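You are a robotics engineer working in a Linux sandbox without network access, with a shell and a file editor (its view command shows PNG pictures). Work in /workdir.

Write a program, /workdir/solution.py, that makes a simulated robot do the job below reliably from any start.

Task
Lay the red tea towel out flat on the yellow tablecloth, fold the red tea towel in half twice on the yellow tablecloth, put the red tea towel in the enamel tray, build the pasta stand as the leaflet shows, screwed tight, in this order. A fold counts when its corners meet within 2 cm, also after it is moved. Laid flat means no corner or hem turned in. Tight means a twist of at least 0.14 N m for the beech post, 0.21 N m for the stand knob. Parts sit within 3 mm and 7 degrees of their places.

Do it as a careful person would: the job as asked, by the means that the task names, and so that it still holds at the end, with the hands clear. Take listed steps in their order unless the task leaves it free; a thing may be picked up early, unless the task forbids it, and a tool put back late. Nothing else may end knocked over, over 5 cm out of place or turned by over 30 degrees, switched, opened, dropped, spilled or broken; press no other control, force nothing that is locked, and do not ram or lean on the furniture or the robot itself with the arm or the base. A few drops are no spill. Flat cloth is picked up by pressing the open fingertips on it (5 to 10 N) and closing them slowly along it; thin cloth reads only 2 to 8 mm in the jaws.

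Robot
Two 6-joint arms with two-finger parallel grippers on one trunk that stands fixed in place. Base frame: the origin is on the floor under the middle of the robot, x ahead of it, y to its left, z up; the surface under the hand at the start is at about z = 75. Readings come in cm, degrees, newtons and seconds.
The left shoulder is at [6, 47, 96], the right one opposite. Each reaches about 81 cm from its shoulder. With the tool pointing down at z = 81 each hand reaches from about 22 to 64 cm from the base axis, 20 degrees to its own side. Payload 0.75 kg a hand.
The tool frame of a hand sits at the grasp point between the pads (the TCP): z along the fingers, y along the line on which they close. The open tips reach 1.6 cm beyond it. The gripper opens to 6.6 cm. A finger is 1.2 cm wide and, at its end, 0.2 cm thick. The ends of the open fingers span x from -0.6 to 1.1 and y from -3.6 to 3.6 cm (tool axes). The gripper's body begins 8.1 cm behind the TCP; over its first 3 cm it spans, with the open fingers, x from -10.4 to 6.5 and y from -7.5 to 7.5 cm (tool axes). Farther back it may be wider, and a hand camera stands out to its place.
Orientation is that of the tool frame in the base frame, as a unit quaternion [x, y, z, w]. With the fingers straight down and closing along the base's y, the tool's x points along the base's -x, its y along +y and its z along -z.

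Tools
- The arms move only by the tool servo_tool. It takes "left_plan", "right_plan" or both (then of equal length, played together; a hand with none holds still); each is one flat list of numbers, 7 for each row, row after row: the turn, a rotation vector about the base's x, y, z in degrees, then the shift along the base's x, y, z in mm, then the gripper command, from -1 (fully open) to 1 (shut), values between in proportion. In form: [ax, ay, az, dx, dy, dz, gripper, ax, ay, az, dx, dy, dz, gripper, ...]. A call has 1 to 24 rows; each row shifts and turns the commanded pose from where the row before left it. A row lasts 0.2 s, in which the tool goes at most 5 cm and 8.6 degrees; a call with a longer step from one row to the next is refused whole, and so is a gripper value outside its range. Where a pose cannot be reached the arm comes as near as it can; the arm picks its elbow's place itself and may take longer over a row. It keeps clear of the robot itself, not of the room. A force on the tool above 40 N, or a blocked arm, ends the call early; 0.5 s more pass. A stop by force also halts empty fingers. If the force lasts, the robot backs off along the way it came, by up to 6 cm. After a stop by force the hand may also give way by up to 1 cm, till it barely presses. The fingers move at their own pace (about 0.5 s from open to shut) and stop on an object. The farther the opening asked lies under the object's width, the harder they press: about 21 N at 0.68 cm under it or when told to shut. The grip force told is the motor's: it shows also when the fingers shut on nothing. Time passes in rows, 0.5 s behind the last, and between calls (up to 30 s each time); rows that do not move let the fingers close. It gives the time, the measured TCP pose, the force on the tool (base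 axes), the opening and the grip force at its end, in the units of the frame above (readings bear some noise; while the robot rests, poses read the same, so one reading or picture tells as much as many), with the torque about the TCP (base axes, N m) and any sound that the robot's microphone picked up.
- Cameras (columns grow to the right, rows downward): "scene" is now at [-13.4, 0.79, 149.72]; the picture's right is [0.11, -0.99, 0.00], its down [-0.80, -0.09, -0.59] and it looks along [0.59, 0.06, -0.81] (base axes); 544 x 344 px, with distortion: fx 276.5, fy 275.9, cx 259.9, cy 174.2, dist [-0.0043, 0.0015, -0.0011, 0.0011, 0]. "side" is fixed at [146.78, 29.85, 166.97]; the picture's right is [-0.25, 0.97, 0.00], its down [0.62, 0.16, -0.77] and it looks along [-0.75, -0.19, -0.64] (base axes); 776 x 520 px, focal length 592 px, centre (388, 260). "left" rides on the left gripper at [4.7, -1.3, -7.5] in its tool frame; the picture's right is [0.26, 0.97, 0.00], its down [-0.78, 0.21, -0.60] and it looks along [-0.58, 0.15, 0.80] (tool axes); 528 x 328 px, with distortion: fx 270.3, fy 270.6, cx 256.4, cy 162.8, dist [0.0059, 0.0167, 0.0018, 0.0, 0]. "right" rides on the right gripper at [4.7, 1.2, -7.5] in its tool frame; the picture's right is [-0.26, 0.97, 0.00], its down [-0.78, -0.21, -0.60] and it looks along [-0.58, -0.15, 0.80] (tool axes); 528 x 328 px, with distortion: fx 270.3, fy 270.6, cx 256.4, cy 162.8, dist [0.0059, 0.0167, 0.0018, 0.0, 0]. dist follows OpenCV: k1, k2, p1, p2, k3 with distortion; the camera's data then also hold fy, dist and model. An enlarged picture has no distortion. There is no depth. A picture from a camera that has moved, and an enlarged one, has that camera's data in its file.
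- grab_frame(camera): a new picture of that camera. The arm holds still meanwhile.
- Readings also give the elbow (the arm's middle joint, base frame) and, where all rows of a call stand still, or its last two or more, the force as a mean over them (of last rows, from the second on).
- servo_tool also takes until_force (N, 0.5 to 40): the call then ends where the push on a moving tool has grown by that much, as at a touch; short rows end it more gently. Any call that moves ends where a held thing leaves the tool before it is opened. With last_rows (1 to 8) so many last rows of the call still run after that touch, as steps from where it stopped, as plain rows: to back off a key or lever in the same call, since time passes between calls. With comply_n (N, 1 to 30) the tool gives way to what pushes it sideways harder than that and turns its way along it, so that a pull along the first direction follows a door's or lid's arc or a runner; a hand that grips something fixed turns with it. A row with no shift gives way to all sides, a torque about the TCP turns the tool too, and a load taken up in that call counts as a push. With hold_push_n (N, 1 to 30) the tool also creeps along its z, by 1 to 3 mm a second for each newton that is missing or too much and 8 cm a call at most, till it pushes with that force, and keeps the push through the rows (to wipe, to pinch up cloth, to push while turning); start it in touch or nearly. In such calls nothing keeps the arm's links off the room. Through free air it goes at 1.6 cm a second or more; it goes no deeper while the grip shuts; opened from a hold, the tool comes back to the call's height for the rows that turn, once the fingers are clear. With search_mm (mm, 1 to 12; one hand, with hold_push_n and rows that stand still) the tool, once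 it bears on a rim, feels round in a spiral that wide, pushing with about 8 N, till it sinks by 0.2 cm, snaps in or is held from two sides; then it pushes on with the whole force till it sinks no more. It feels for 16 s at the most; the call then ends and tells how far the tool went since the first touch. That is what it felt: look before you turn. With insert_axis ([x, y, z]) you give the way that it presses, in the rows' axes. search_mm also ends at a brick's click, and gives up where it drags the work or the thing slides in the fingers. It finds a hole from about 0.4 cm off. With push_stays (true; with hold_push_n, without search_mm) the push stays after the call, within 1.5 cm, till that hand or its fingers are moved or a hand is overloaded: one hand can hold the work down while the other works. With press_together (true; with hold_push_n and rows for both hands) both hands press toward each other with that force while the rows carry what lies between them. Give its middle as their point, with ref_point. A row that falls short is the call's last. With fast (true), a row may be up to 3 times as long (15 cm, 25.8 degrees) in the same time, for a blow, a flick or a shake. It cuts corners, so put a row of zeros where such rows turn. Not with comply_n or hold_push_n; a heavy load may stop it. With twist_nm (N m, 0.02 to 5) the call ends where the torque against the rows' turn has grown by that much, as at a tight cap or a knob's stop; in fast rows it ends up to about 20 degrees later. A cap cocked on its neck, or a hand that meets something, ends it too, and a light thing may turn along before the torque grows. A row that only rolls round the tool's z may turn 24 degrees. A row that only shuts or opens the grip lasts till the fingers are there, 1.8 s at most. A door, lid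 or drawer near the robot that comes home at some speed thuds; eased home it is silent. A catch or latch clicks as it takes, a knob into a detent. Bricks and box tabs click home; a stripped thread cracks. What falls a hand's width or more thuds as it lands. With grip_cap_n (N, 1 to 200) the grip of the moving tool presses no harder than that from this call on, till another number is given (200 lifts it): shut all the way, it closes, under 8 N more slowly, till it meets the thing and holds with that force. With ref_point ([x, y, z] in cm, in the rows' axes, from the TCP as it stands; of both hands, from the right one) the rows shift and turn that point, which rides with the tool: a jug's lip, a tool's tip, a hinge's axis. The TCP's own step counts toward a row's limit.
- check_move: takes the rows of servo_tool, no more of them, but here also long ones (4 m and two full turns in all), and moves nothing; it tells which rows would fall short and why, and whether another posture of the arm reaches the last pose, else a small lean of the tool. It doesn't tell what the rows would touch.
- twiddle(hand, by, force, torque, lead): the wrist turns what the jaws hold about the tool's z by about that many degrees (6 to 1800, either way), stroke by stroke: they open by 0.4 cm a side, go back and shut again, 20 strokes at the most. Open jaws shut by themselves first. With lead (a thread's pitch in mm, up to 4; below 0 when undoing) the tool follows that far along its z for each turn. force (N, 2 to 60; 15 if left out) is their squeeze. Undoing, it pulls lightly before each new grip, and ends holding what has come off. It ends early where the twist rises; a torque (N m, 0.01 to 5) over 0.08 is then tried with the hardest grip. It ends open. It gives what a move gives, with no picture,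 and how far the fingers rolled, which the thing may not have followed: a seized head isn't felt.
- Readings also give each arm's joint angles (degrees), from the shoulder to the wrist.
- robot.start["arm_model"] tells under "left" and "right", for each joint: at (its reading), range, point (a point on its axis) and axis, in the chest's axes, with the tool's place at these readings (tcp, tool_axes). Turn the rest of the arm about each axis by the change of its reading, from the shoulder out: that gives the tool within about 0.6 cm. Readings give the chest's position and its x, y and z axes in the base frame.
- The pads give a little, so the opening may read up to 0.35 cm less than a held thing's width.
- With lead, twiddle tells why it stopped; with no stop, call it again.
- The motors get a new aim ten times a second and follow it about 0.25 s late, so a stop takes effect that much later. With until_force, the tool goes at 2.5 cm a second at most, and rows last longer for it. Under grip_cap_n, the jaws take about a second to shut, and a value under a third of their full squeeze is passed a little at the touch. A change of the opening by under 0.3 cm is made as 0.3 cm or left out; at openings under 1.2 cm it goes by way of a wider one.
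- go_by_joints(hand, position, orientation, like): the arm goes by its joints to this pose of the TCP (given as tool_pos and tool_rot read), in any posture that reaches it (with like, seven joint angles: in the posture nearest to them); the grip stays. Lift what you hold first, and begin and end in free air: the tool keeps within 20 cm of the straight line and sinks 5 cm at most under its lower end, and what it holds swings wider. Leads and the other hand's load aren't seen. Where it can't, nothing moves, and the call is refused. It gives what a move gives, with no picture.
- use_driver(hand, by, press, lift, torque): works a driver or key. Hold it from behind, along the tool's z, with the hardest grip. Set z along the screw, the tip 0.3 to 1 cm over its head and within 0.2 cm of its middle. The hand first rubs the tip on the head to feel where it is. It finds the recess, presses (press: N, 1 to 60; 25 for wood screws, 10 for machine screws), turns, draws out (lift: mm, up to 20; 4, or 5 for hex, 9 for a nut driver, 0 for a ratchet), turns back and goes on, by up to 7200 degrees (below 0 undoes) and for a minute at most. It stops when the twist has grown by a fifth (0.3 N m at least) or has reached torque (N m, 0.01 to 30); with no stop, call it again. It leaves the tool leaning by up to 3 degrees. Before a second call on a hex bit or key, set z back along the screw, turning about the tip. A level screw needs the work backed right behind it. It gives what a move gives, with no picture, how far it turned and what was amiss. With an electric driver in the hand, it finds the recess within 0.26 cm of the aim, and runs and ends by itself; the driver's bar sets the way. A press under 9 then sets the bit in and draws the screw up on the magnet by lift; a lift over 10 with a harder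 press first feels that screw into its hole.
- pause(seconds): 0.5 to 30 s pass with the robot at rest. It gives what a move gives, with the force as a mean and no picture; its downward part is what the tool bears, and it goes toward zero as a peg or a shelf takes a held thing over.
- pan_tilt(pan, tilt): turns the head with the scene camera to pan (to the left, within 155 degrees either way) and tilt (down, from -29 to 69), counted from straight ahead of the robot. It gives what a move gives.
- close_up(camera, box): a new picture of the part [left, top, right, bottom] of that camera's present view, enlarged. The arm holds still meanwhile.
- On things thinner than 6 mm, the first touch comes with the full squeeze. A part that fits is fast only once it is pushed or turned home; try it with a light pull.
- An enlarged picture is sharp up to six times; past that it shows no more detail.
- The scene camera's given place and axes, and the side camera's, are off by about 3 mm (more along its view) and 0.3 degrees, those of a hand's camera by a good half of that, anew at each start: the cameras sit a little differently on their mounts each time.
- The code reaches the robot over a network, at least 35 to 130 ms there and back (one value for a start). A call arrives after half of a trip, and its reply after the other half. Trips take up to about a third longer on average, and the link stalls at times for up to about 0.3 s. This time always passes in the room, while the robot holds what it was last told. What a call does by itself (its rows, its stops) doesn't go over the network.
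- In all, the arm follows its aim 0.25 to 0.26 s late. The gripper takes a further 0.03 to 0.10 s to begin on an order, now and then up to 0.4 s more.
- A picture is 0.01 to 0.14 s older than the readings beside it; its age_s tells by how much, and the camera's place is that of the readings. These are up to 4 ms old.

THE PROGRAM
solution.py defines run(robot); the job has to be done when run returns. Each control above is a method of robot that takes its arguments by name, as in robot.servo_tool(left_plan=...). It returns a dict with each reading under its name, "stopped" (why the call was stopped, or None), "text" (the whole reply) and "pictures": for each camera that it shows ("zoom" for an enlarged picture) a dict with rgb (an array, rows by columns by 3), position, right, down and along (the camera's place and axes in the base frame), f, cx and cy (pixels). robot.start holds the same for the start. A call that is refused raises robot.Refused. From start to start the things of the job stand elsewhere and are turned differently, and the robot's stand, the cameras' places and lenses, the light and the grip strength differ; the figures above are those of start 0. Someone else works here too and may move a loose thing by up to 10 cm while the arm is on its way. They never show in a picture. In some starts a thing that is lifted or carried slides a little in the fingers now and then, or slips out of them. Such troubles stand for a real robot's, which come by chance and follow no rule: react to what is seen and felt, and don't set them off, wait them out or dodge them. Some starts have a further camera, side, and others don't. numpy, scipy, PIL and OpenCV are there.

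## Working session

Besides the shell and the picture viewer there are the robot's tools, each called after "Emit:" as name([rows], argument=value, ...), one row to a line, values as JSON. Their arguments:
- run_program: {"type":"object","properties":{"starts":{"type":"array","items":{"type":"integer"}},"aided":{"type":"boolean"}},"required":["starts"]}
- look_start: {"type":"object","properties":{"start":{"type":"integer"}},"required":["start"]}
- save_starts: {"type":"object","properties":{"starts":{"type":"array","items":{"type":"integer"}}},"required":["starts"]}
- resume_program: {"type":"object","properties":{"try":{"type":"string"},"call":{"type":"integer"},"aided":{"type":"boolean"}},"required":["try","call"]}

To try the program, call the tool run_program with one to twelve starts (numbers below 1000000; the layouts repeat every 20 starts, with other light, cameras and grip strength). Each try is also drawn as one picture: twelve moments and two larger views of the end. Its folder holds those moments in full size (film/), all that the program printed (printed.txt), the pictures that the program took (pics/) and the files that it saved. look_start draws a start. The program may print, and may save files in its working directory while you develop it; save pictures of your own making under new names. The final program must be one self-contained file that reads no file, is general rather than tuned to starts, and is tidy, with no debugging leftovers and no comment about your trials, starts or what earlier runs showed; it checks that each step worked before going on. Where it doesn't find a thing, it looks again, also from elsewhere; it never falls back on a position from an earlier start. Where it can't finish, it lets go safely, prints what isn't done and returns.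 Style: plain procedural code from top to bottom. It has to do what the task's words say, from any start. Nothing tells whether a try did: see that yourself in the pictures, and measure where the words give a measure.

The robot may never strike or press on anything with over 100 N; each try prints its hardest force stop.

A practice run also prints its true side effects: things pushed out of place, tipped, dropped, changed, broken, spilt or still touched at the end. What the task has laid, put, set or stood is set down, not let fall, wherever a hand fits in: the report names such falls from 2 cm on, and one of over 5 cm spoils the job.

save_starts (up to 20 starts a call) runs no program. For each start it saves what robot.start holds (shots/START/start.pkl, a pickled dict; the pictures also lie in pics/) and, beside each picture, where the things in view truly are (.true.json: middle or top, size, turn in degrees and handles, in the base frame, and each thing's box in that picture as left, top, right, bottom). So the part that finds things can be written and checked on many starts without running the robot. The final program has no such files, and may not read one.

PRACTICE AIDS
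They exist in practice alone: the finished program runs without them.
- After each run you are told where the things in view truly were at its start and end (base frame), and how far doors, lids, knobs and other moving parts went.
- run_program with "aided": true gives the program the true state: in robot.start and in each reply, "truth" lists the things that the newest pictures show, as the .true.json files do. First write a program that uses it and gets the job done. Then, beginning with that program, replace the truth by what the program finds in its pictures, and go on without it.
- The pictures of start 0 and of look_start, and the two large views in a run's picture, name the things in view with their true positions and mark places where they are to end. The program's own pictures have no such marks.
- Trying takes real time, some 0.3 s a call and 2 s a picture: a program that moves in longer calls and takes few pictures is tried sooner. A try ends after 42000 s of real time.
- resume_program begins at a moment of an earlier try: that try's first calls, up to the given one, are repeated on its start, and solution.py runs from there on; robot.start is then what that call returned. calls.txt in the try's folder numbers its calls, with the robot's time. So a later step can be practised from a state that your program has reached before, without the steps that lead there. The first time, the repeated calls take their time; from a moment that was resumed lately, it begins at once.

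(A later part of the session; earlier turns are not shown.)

```bash
cd /workdir && cp -r src tmp/src_148 && cat tmp/ed.py && cat tmp/d3.py tmp/dry.py | head -120; sed -n 344,350p src/vision.py; sed -n 206,210p src/parts.py; sed -n 293,301p src/stand.py; sed -n 608,642p src/stand.py
```

```text
import re
class F:
    def __init__(s,p): s.p='/workdir/src/'+p+'.py'; s.s=open(s.p).read()
    def __enter__(s): return s
    def __exit__(s,t,*a):
        if t is None: open(s.p,'w').write(s.s)
    def rep(s,a,b):
        assert s.s.count(a)==1,(a,s.s.count(a)); s.s=s.s.replace(a,b)
    def fn(s,name,new):
        m=re.search(r'^def '+name+r'\(.*?(?=\n\n\n|\n?\Z)',s.s,re.S|re.M)
        s.s=s.s[:m.start()]+new.strip('\n')+s.s[m.end():] if new.strip() else s.s[:m.start()]+s.s[m.end()+3:]
exec(open('/workdir/tmp/dry.py').read())
VERB=int(sys.argv[1]) if len(sys.argv)>1 else 0
H=(34,20,42,32,31,40,25,30); ROPE=(42,19,55,15,68,26,55,28); ROPE2=(26,14.5,45,14,68,26,45,28); TRI=(27,24,44,14,44,47,27,40); CR=(26,15,62,16,60,37,27,34); OV=(22,14,54,14,54,42,22,42); FL=(25.5,14.5,63,14.5,63,42.2,25.5,42.2)
seq=[H,ROPE,ROPE,ROPE2,TRI,OV,CR,CR,CR,OV,FL,FL,(22,14,35,14,35,42,22,42),(25,14,44,14,44,42,25,42),(25,14,44,14,44,42,25,42),
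     (25.5,15,53,15,53,34,25.5,34),(22,13,31,13,31,32,22,32),(24.5,13,38.5,13,38.5,32,24.5,32)]; n=[0]
def pts(a): return np.c_[np.reshape(a,(-1,2)),np.full(len(a)//2,75.)]
def see_(pic):
    c=pts(seq[min(n[0],len(seq)-1)]); n[0]+=1; print('see',sys._getframe(2).f_code.co_name,c[:,:2].ravel()); return dict(pic=None,outline=np.vstack([np.linspace(a,b,80) for a,b in zip(c,np.roll(c,-1,0))]),corners=c,cut=0.2,middle=c.mean(0))
def close_(d,p,*a):
    for h in d:
        pp,RR=ns['pose'](h); ns['move'](h,pp+5.7*d[h]-0.6*ns['UP'],RR); S['opening'][h]=.3; S['grip'][h]=0
no=lambda *a,**k:0
Z=np.zeros((320,390),bool); S['towel']=pts((1,2,3,4,5,9)); tray=[(np.array([40,48.,75]),10)]
_mt=ns['move_tray']; _lg=ns['let_go']
def lg(*h,**k):
    f=sys._getframe(1)
    if f.f_code.co_name=='move_tray': tray[0]=f.f_locals['goal']
    _lg(*h,**k)
T=Z.copy(); T[140:160,290:320]=1
ns.update(tw=no,towel_in=see_,errs=no,press=no,bear=no,close_along=close_,see_table=no,free_area=lambda m:(22.3,11.6),table_map=lambda p,z=0:dict(towel=T if z else Z,bare=Z),tray_in=lambda p:tray[0],let_go=lg,
  spread=lambda m:m-2.6,pattern_of=lambda t:[np.zeros(int(10*ns['sides_of'](t['corners'])[0]))]*5,top_check=no,overhang=lambda p,g:(pts((21.8,14.3,21.8,14.3+(27.5 if len(p[0])>330 else 19))),g),trailing=lambda l:np.array([l-3.2]*2),get_ready=lambda:ns['park'](),build_stand=no)
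ns['setup']=no
ns['run'](R)
for hs_ in (['left'],['right'],['left','right']):
  for hh in (35,8):
    ns['travel']({h:ns['fingertips'](h,np.array([25,14+25*(h=='left'),75.]),hh,90) for h in hs_})
    for h in hs_: S['grip'][h]=0; S['opening'][h]=.3
    ns['let_down'](); print('let down',hs_)
# dry run of solution.py against a kinematic stand-in (reach check only)
import sys,pickle,numpy as np,os
os.chdir('/tmp');ns={};exec(compile(open('/workdir/solution.py').read(),'s','exec'),ns)
st=pickle.load(open('/workdir/shots/0/start.pkl','rb'))
class R: start=st
ns['setup'](R);ns['mount_cameras'](st)
S=ns['S'];old=pickle.load(open('/workdir/runs/011_start0/cp_cal.pkl','rb'))
for k in ('errors','mount','parts'): S[k]=old[k]
VERB=1
def follow_(ways,openings=None,rest=1,free=True,**o):
    S['grip'].update(openings or {})
    for h,w in ways.items():
        w=np.array([S['q'][h],*w]);S['q'][h]=w[-1];S['aim'][h]=ns['forward'](h,w[-1])[1]
        if len(w)>4 and VERB:print(sys._getframe(2).f_code.co_name,h,len(w),'maxstep',abs(np.diff(w,axis=0)).max().round(0),'lo',w.min(0).round(0),'hi',w.max(0).round(0),ns['tips'](h).round(1))
    return dict(stopped=None)
ns['follow']=follow_
for k in ('log','hs','sz','sv','tp','checkpoint','text','text2','bias'): ns[k]=lambda *a,**k:None
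ns['look']=lambda *a,**k:dict(S['lens']['scene'])
for k in ('spot','see_held','gauge','spot_stand','seated'): ns[k]=lambda *a,**k:True
ns['fit_stand']=lambda *a,**k:(ns['foot'](),ns['stand_yaw'](),1)
def see_rods_():
    c=-np.ones(8);c[S['filled']]=1
    if 'right' not in S['held']: c[:]=np.where(c>0,1,0.01)
    return c,np.zeros(8)
ns['see_rods']=see_rods_
ns['building_site']=lambda:np.array([43,20.5,75.])
ns['call']=lambda *a,**k:dict(stopped=None)
def roll_(hand,by,*a,**k):
    S['q'][hand]=S['q'][hand]-np.r_[np.zeros(5),by];assert abs(S['q'][hand][5])<175,S['q'];print('roll',round(by),S['q'][hand][5].round());return by,'twist_nm' in k
ns['roll']=roll_
def wind_(hand,j): S['q'][hand]=np.r_[S['q'][hand][:5],j]
ns['wind_to']=wind_
def grip_(hand,o,**k):
    who=sys._getframe(1)
    if who.f_code.co_name=='regrip' and o==0: S['opening'][hand]=ns['WIDTH'][who.f_locals['name']]-.15
    else: S['opening'][hand]=ns['WIDTH'][ns['kind_of'](S['held'][hand][0])]-.15 if hand in S['held'] and o==0 else max(o,3)
    return S['opening'][hand]
ns['grip']=grip_
globals().update(ns)
def viewpoint(hand, target, yaw, lean, distance, slant=22):
    """The tool pose from which the hand camera has target at that distance, clear of the fingers."""
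    R = tool(yaw, lean)
    eye = S["mount"][hand]["eye"]
    way = unit(vec(-np.tan(np.radians(slant)), -eye[1] / 9, 1))
    return target - R @ (eye + distance * way), R

def table_views():
    """Pictures of the scene camera that cover the whole work area."""
    return [look("scene", box_corners((22, 70), ys, (TABLE,))) for ys in ((-44, 16), (6, 66))]


def building_site():
    """A bare place on the tablecloth where the left hand can work straight down and the right hand reaches the hub."""
    bare = table_map(look("scene", box_corners((22, 66), (0, 45), (TABLE,))), TABLE)["bare"].astype(np.uint8)
    room = cv2.distanceTransform(cv2.morphologyEx(bare, cv2.MORPH_CLOSE, disc(0.6)), cv2.DIST_L2, 5) * CELL
    points = places(np.dstack(np.indices(room.shape)))
    cost = np.linalg.norm(points - at_height(shoulder("left") + vec(36, -27, 0), TABLE), axis=-1) + 8 * np.maximum(8.7 - room, 0)
    return points[np.unravel_index(np.argmin(cost), cost.shape)]


def build_stand():
    for name in {"foot", "hub"} - set(S["parts"]):
        find(name)
    S["spare"], S["handy"] = foot(), S["parts"]["hub"][0]  # places on the board that come free
    park()
    S["site"] = building_site()
    attempt(move_foot, S["site"])
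    checkpoint('foot')
    attempt(mount, "post", tries=4)
    checkpoint('post')
    attempt(screw, "post", SEAT["post"] + 19.0, 5)
    checkpoint('tight')
    release("left")
    for name in ("hub", "washer", "knob"):
        attempt(mount, name, tries=4)
        checkpoint(name)
    attempt(screw, "knob", SEAT["knob"] + 3.25, 10)
    checkpoint('screwed')
    insert_rods()


def insert_rods():
    if not S["filled"]:
        spot_stand(HOLES)
        last = outward("right", S["site"]) + 190
        place_stand(foot(), last - (last - stand_yaw()) % 45)
    for hole in (0, 6, 4, 2, 1, 7, 5, 3):
        if hole not in S["filled"]:
            attempt(insert_rod, hole, tries=6)
            checkpoint('rod%d' % hole)
    release("left")
    park(height=TABLE + 31)
    clear, out = see_rods()
    tp('rod')
    need(clear.min() > -0.5, "a rod is missing")
```

```bash
cd /workdir && wc -l src/*.py && cat src/core.py
```

```text
   107 src/_e.py
   146 src/cloth.py
   417 src/core.py
    58 src/dev.py
    34 src/e1.py
    30 src/e10.py
    36 src/e11.py
    31 src/e12.py
    25 src/e13.py
    21 src/e14.py
    37 src/e15.py
    42 src/e16.py
    22 src/e17.py
    49 src/e18.py
    43 src/e19.py
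    28 src/e2.py
    27 src/e20.py
    26 src/e21.py
     5 src/e22.py
    14 src/e23.py
     7 src/e24.py
     9 src/e25.py
     5 src/e26.py
    17 src/e27.py
     8 src/e28.py
    11 src/e29.py
    33 src/e3.py
    15 src/e30.py
    16 src/e31.py
     6 src/e32.py
    20 src/e33.py
     8 src/e34.py
    15 src/e35.py
     4 src/e36.py
     7 src/e37.py
    71 src/e38.py
    12 src/e39.py
    40 src/e4.py
     5 src/e40.py
    11 src/e41.py
     8 src/e42.py
    15 src/e43.py
     4 src/e44.py
     7 src/e45.py
     8 src/e46.py
     6 src/e47.py
    18 src/e48.py
    24 src/e49.py
    71 src/e5.py
    26 src/e50.py
    23 src/e51.py
    34 src/e52.py
    19 src/e53.py
     8 src/e54.py
     8 src/e55.py
     9 src/e56.py
    18 src/e57.py
    15 src/e58.py
    56 src/e6.py
    24 src/e7.py
    23 src/e8.py
    25 src/e9.py
    35 src/exp1.py
    26 src/exp2.py
    41 src/main.py
   222 src/parts.py
    13 src/s1.py
     5 src/s10.py
     8 src/s2.py
    27 src/s3.py
     8 src/s4.py
    16 src/s5.py
    14 src/s6.py
    44 src/s7.py
    11 src/s8.py
    10 src/s9.py
   642 src/stand.py
     5 src/t1.py
    15 src/t2.py
    29 src/t3.py
   704 src/towel.py
   355 src/vision.py
    78 src/x.py
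  4275 total
import cv2
import numpy as np
from scipy import fft
from scipy.optimize import least_squares
from scipy.spatial import ConvexHull
from scipy.spatial.transform import Rotation

# Lengths are in cm and angles in degrees, in the base frame as the scene camera sees it.
HANDS = ("left", "right")
JOINTS = [0, 1, 3, 4, 5, 6]
UP = np.array([0.0, 0.0, 1.0])
ORIGIN = np.zeros(3)
LEVEL = np.eye(3)
TABLE = 75.0
OPEN = 6.6
TIP = 1.6
REACH = 59.5  # from the shoulder to the wrist
PLAY = np.array([0.13, 1.05, 0.36, 0.1, 0.14, 0.12])  # how far each joint trails its aim by friction
SAG = np.array([0, 1.0, 0, 0, 0, 0])  # how far each joint hangs under its aim
STIFFNESS = np.array([3.0, 10.0, 10.0, 0.7, 2.0, 0.7])  # of the joints, in N cm per square degree

S = {}  # what is known of the robot and the things


class Failed(Exception):
    """A step could not be done."""


def need(done, what):
    if not done:
        raise Failed(what)


def attempt(step, *args, tries=3):
    """Does a step, and begins it again if it fails."""
    for _ in range(tries - 1):
        try:
            return step(*args)
        except Failed as problem:
            print(f"Trying again: {problem}.")
            log('AGAIN', problem)
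    return step(*args)


# ---------------------------------------------------------------- geometry

def vec(*a):
    return np.array(a, float)


def unit(v):
    v = np.asarray(v, float)
    return v / (np.linalg.norm(v, axis=-1, keepdims=True) + 1e-12)


def norm(v):
    return float(np.linalg.norm(v))


def rot(v):
    """Rotation matrix of a rotation vector."""
    return cv2.Rodrigues(np.radians(np.asarray(v, float)))[0]


def rotvec(R):
    return Rotation.from_matrix(R).as_rotvec(degrees=True)


def turn_onto(a, b):
    """The smallest rotation that takes the direction a to b."""
    normal = np.cross(unit(a), unit(b))
    return rot(unit(normal) * angle(a, b))


def angle(a, b):
    return float(np.degrees(np.arccos(np.clip(unit(a) @ unit(b), -1, 1))))


def heading(yaw):
    return vec(np.cos(np.radians(yaw)), np.sin(np.radians(yaw)), 0)


def bearing(v):
    return float(np.degrees(np.arctan2(v[1], v[0])))


def wrap(a, period=360):
    return (a + period / 2) % period - period / 2


def at_height(p, z):
    return vec(p[0], p[1], z)


def apart(a, b):
    """Level distance."""
    return float(np.hypot(a[0] - b[0], a[1] - b[1]))


def tool(yaw, lean=0.0):
    """Fingers down, the hand camera looking toward yaw, the fingers leaning that way by lean."""
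    return rot(yaw * UP) @ rot((0, -lean, 0)) @ np.diag([-1.0, 1.0, -1.0])


# ---------------------------------------------------------------- arm model

def forward(hand, q):
    """Tool position, tool axes and Jacobian at the joint angles q, as the motors tell them."""
    m = S["model"][hand]
    R, t = LEVEL, ORIGIN
    axes, points = [], []
    for a, c, d in zip(m["axis"], m["point"], q - m["at"]):
        axes.append(R @ a)
        points.append(R @ c + t)
        turn = rot(a * d)
        R, t = R @ turn, t + R @ (c - turn @ c)
    p, axes = R @ m["tcp"] + t, np.array(axes)
    return p, R @ m["axes"], np.vstack([np.radians(np.cross(axes, p - np.array(points))).T, axes.T])


def actual(hand, q, errors=None):
    """The same for the real arm: errors holds its joint offsets, its base's shift and tilt, and its sag."""
    e = S["errors"][hand] if errors is None else errors
    upper, fore, wrist = np.sin(np.radians([q[1] + 11, q[1] + q[2], q[1] + q[2] + q[4]]))
    p, R, J = forward(hand, q + e[:6] + vec(0, e[11] * (upper + fore - 1.4) / 2, e[12] * (fore - 1), 0, e[13] * wrist, 0))
    tilt, pivot = rot((e[9], e[10], 0)), S["model"][hand]["point"][1]
    return tilt @ (p - pivot) + pivot + e[6:9], tilt @ R, J


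def shoulder(hand):
    return S["model"][hand]["point"][1] + S["errors"][hand][6:9]


def inverse(hand, p, R, q, model=actual, stiff=0.3):
    """Joint angles near q for a tool pose, and whether they reach it."""
    low, high = S["model"][hand]["range"].T
    weight = vec(1, 1, 1, stiff, stiff, stiff)
    q = np.array(q, float)
    for _ in range(40):
        p0, R0, J = model(hand, q)
        e = np.r_[p - p0, rotvec(R @ R0.T)] * weight
        if norm(e) < 0.002:
            break
        J = J * weight[:, None]
        step = np.linalg.solve(J.T @ J + 1e-4 * np.eye(6), J.T @ e)
        q = np.clip(q + step * min(1, 20 / (abs(step).max() + 1e-9)), low + 3, high - 3)
    return q, norm(e) < 0.05


def posture(hand, p, R):
    """Joint angles with the elbow up and the wrist bent down for a tool pose, or None."""
    m = S["model"][hand]
    way = bearing(p - 20 * R[:, 2] - shoulder(hand))
    base = m["at"][0] + wrap(way - bearing(m["point"][4] - m["point"][1])) * np.sign(m["axis"][0][2])
    seeds = [vec(base, 25, 70, 0, 70, roll) for roll in range(-150, 151, 30)]
    q, reached = inverse(hand, p, R, min(seeds, key=lambda s: norm(rotvec(forward(hand, s)[1] @ R.T))))
    return q if reached and q[2] > 24 and q[4] > 12 and abs(q[3]) < 110 else None


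def setup(robot):
    start = robot.start
    S.clear()
    S.update(robot=robot, model={}, errors={}, mount={}, lens={}, q={}, slack={}, grip={}, opening={}, force={}, sights={}, held={},
             built=[], filled=[], strays=set())
    origin, axes = vec(*start["chest position"]), np.array(start["chest axes"], float).T
    for hand in HANDS:
        m = start["arm_model"][hand]
        S["model"][hand] = dict(
            at=vec(*m["at"])[JOINTS], range=np.array(m["range"])[JOINTS],
            point=np.array(m["point"])[JOINTS] @ axes.T + origin, axis=unit(np.array(m["axis"])[JOINTS] @ axes.T),
            tcp=axes @ m["tcp"] + origin, axes=Rotation.from_matrix(axes @ np.array(m["tool_axes"]).T).as_matrix())
        S["errors"][hand], S["slack"][hand], S["sights"][hand] = np.zeros(14), np.zeros(6), []
        S["grip"][hand] = start[hand + "_opening"]
    note(start)
    S["aim"] = {hand: forward(hand, S["q"][hand])[1] for hand in HANDS}


def note(reply):
    """Keeps the readings of a reply; the joint angles are sharpened by the finer tool readings."""
    for hand in HANDS:
        if hand + "_tool_pos" in reply:
            q = vec(*reply[hand + "_joint angles"])[JOINTS]
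            p, R, J = forward(hand, q)
            e = np.r_[reply[hand + "_tool_pos"] - p, rotvec(Rotation.from_quat(reply[hand + "_tool_rot"]).as_matrix() @ R.T)]
            weight = vec(5, 5, 5, 1, 1, 1)
            J = J * weight[:, None]
            S["q"][hand] = q + np.linalg.solve(J.T @ J + np.eye(6), J.T @ (e * weight))
            S["opening"][hand] = reply[hand + "_opening"]
            S["force"][hand] = vec(*reply.get(hand + "_mean force", reply[hand + "_contact_force"]))
            S["reply"] = reply
    return reply


def track(reply, args):
    """Follows how the tools are told to stand; a stop sets the aim of both arms to where they are."""
    for hand in HANDS:
        for turn in np.reshape(args.get(hand + "_plan", []), (-1, 7))[:, :3]:
            S["aim"][hand] = rot(turn) @ S["aim"][hand]
        if reply.get("stopped"):
            S["aim"][hand], S["slack"][hand] = forward(hand, S["q"][hand])[1], np.zeros(6)
    return reply


def call(name, **args):
    try:
        return track(note(getattr(S["robot"], name)(**args)), args)
    except S["robot"].Refused as problem:
        raise Failed(f"the robot refused a call ({problem})") from problem


def pose(hand):
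    return actual(hand, S["q"][hand])[:2]


# ---------------------------------------------------------------- moving

def row(a, b, opening, share=1.0):
    """A row of servo_tool that goes that share of the way from the aim a to the aim b."""
    turn, shift = rotvec(b[1] @ a[1].T), 10 * (b[0] - a[0])
    return [float(v) for v in (*turn * share, *shift * share, np.clip(1 - 2 * opening / OPEN, -1, 1))]


def still(openings):
    """Rows in which only the fingers move."""
    return sum((row((ORIGIN, LEVEL), (ORIGIN, LEVEL), opening) for opening in openings), [])


def go_to(hand, q):
    """Takes the arm to these joint angles by its joints; after this it is known exactly how the tool is aimed."""
    p, R, _ = forward(hand, q - SAG)
    call("go_by_joints", hand=hand, position=p.tolist(), orientation=Rotation.from_matrix(R).as_quat().tolist(), like=np.insert(q, 2, 0).tolist())
    S["aim"][hand], S["slack"][hand] = R, np.zeros(6)


def follow(ways, openings=None, rest=1, free=True, **options):
    """Takes the arms along ways, {hand: [joint angles, ...]}, in step, leading each joint by its friction.

    With free false, what an arm falls short of its way is remembered as the push that it keeps up.
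    """
    S["grip"].update(openings or {})
    targets, runs, plans, size = {}, {}, {hand: [] for hand in ways}, 3 if options.get("fast") else 1
    for hand, way in ways.items():
        q, slack, run = S["q"][hand], S["slack"][hand], np.zeros(6)
        targets[hand] = [q + slack]
        for k, step in enumerate(way):
            slack = np.clip(np.clip(slack, -PLAY, PLAY) + PLAY * (step - q) / 0.03, -PLAY, PLAY)
            targets[hand] += [q + slack] * (k == 0) + [step + slack]
            q, run = step, run * (run * (step - q) >= 0) + step - q
        runs[hand] = run
    aims = {hand: [forward(hand, q) for q in qs] for hand, qs in targets.items()}
    if all(abs(qs[1] - qs[0]).max() < 0.5 for qs in targets.values()):
        aims = {hand: poses[:1] + poses[2:] for hand, poses in aims.items()}
    for k in range(1, min(map(len, aims.values()))):
        whole = [row(poses[k - 1], poses[k], 0) for poses in aims.values()]
        n = int(max(max(norm(r[:3]) / 8.4, norm(r[3:6]) / 49) for r in whole) / size) + 1
        for hand, poses in aims.items():
            plans[hand] += row(poses[k - 1], poses[k], S["grip"][hand], 1 / n) * n
    plans = {hand + "_plan": rows + still([S["grip"][hand]] * rest) for hand, rows in plans.items()}
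    for first in range(0, min(map(len, plans.values())), 24 * 7):
        reply = call("servo_tool", **{name: rows[first:first + 24 * 7] for name, rows in plans.items()}, **options)
        if reply["stopped"]:
            break
    for hand, run in runs.items():
        slack = targets[hand][-1] - S["q"][hand]
        followed = (abs(run) > 0.7) | ((S["q"][hand] - ways[hand][-1] + run) * np.sign(run) > 0.1) & (abs(run) > 0.03)
        if not reply["stopped"]:
            S["slack"][hand] = np.where(followed, PLAY * np.sign(run), np.clip(slack, -PLAY, PLAY)) if free else slack
        if S["q"][hand][2] < 17:  # a straight elbow might go on to bend the wrong way
            log('STRAIGHT', hand, S["q"][hand], ways[hand][-1])
            go_to(hand, ways[hand][-1] + max(32 - ways[hand][-1][2], 0) * vec(0, -0.5, 1, 0, -0.5, 0))
    return reply


def lines(paths, step=3.0):
    """Joint angles along straight lines from where the tools are through their poses, {hand: [(p, R), ...]}, in step."""
    paths = {hand: [pose(hand), *poses] for hand, poses in paths.items()}
    ways = {hand: [S["q"][hand]] for hand in paths}
    for leg in range(1, min(map(len, paths.values()))):
        legs = {hand: (*path[leg - 1], path[leg][0] - path[leg - 1][0], rotvec(path[leg][1] @ path[leg - 1][1].T)) for hand, path in paths.items()}
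        n = int(max(max(norm(by) / step, norm(turn) / min(max(7.5, 1.6 * step), 4 * step)) for _, _, by, turn in legs.values())) + 1
        for hand, (p, R, by, turn) in legs.items():
            for k in range(1, n + 1):
                q, reached = inverse(hand, p + by * k / n, rot(turn * k / n) @ R, ways[hand][-1])
                if not reached and norm(actual(hand, q)[0] - p - by * k / n) > 0.7:
                    raise Failed(f"the {hand} arm does not reach {np.round(p + by).tolist()}")
                ways[hand].append(q)
    return {hand: way[1:] for hand, way in ways.items()}


def carry(paths, step=2.5, least=0.08, **options):
    """Takes what the hands hold along their paths, and tells whether they still hold it."""
    ways = lines(paths, step)
    for _ in range(4):
        stopped = follow(ways, **options)["stopped"]
        if not stopped or min(S["opening"][hand] for hand in ways) < least:
            break
        done = int(np.argmin(sum(np.linalg.norm(np.array(way) - S["q"][hand], axis=1) for hand, way in ways.items())))
        ways = {hand: way[min(done + 1, len(way) - 1):] for hand, way in ways.items()}
    return min(S["opening"][hand] for hand in ways) >= least


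def straight(hand, poses, step=3.0):
    return lines({hand: poses}, step)[hand]


def move(hand, p, R=None, step=3.0, opening=None, **options):
    R = pose(hand)[1] if R is None else R
    return follow({hand: straight(hand, [(np.array(p, float), R)], step)}, None if opening is None else {hand: opening}, **options)


def shift(hand, by, **options):
    return move(hand, pose(hand)[0] + by, **options)


def drawn_in(hand, p, R, spare=1.0):
    """The point p, drawn level toward the shoulder as far as it takes to reach it."""
    arm = p - 20 * R[:, 2] - shoulder(hand)
    room = np.sqrt((REACH - spare) ** 2 - arm[2] ** 2)
    return p - at_height(arm, 0) * max(0, 1 - room / apart(arm, ORIGIN))


def column(hand, q, height, step):
    """Joint angles that take the tool straight up from where it is at q to height."""
    p, R, _ = actual(hand, q)
    way = [q]
    for z in np.linspace(p[2], height, int(max(height - p[2], 0) / step + 0.9) + 1)[1:]:
        way.append(inverse(hand, drawn_in(hand, at_height(p, z), R), R, way[-1])[0])
    return way


def route(hand, p, R, height, step):
    """Joint angles that take the tool up to height, across by the joints, and down to the pose."""
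    goal = posture(hand, np.array(p, float), R)
    if goal is None:
        raise Failed(f"the {hand} arm does not reach {np.round(p).tolist()}")
    way, down = column(hand, S["q"][hand], height, step), column(hand, goal, height, step)[::-1]
    q0, a, b = way[-1], actual(hand, way[-1])[0], actual(hand, down[0])[0]
    n = int(max(1.2 * norm(b - a) / step, abs(down[0] - q0).max() / (2 * step))) + 1
    for k in range(1, n + 1):
        q = q0 + (down[0] - q0) * k / n
        here, axes, _ = actual(hand, q)
        way.append(inverse(hand, at_height(here, max(here[2], a[2] + (b[2] - a[2]) * k / n)), axes, q)[0])
    return way[1:] + down[1:]


def together(ways, openings=None, **options):
    """Follows ways of unequal length."""
    n = max(map(len, ways.values()))
    return follow({hand: way + way[-1:] * (n - len(way)) for hand, way in ways.items()}, openings, **options)


def travel(goals, height=0.0, step=4.5, opening=None, **options):
    """Takes the tools through free air, at height or above, to their poses, {hand: (p, R)}."""
    openings = None if opening is None else dict.fromkeys(goals, opening)
    reply = together({hand: route(hand, p, R, height, step) for hand, (p, R) in goals.items()}, openings, **options)
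    need(not reply["stopped"], "an arm was stopped on its way")


def rise(hands, height, step=4.0, **options):
    return together({hand: column(hand, S["q"][hand], height, step) for hand in hands}, **options)


def settle(hand, p, R, within=0.06, point=ORIGIN, tries=6, along=ORIGIN):
    """Brings the tool, and most exactly its point (tool axes), to the pose against the joints' friction; errors along matter less."""
    scale = LEVEL - 0.75 * np.outer(along, along)
    for _ in range(tries):
        here, axes, J = actual(hand, S["q"][hand])
        off, turned = p + R @ point - here - axes @ point, rotvec(R @ axes.T)
        if norm(scale @ off) < within and norm(turned) < 0.6 + 3 * within:
            return True
        if norm(off) > 0.8 or norm(turned) > 2:
            move(hand, p, R, step=0.8)
            continue
        J = np.vstack([scale @ (J[:3] + np.radians(np.cross(J[3:].T, axes @ point)).T), 0.06 * J[3:]])
        wanted, best = np.r_[scale @ off, 0.06 * turned], None
        for choice in range(1, 64):
            used = np.array([choice >> j & 1 for j in range(6)], bool)
            step = np.zeros(6)
            step[used] = np.linalg.lstsq(J[:, used], wanted, rcond=None)[0]
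            doubt = 0.04 + np.maximum(0.14 - abs(step), 0) + 0.08 * abs(np.sign(step) * PLAY - S["slack"][hand])
            cost = norm(J @ step - wanted) ** 2 + norm(doubt * used * np.linalg.norm(J, axis=0)) ** 2
            if best is None or cost < best[0]:
                best = cost, step
        follow({hand: [S["q"][hand] + best[1]]})
    return False


def reach(goals, within=0.4, step=3.0, **options):
    """Moves straight to the poses, {hand: (p, R)}, and moves on if the soft joints leave a tool short of its pose."""
    for _ in range(3):
        reply = follow(lines({hand: [goal] for hand, goal in goals.items()}, step), **options)
        goals = {hand: goal for hand, goal in goals.items() if norm(pose(hand)[0] - goal[0]) > within}
        if reply["stopped"] or not goals:
            break
    return reply


def pushed(hand, way):
    """Notes that the joints are loaded by a push of the tool along way."""
    torque = actual(hand, S["q"][hand])[2][:3].T @ unit(way)
    S["slack"][hand] = PLAY * np.clip(torque / 0.1, -1, 1)


def bias(hand, push):
    """Takes the lead out of the joints and sets their aims so that the tool pushes with that force where it is."""
    q = S["q"][hand]
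    aim = q + actual(hand, q)[2][:3].T @ push / STIFFNESS
    rows = row(forward(hand, q + S["slack"][hand]), forward(hand, aim), S["grip"][hand])
    if not call("servo_tool", **{hand + "_plan": rows})["stopped"]:
        S["slack"][hand] = aim - S["q"][hand]


def grip(hand, opening, **options):
    """Moves only the fingers, and returns the opening that they reach."""
    S["grip"][hand] = opening
    call("servo_tool", **{hand + "_plan": still([opening] * 2)}, **options)
    return S["opening"][hand]
```

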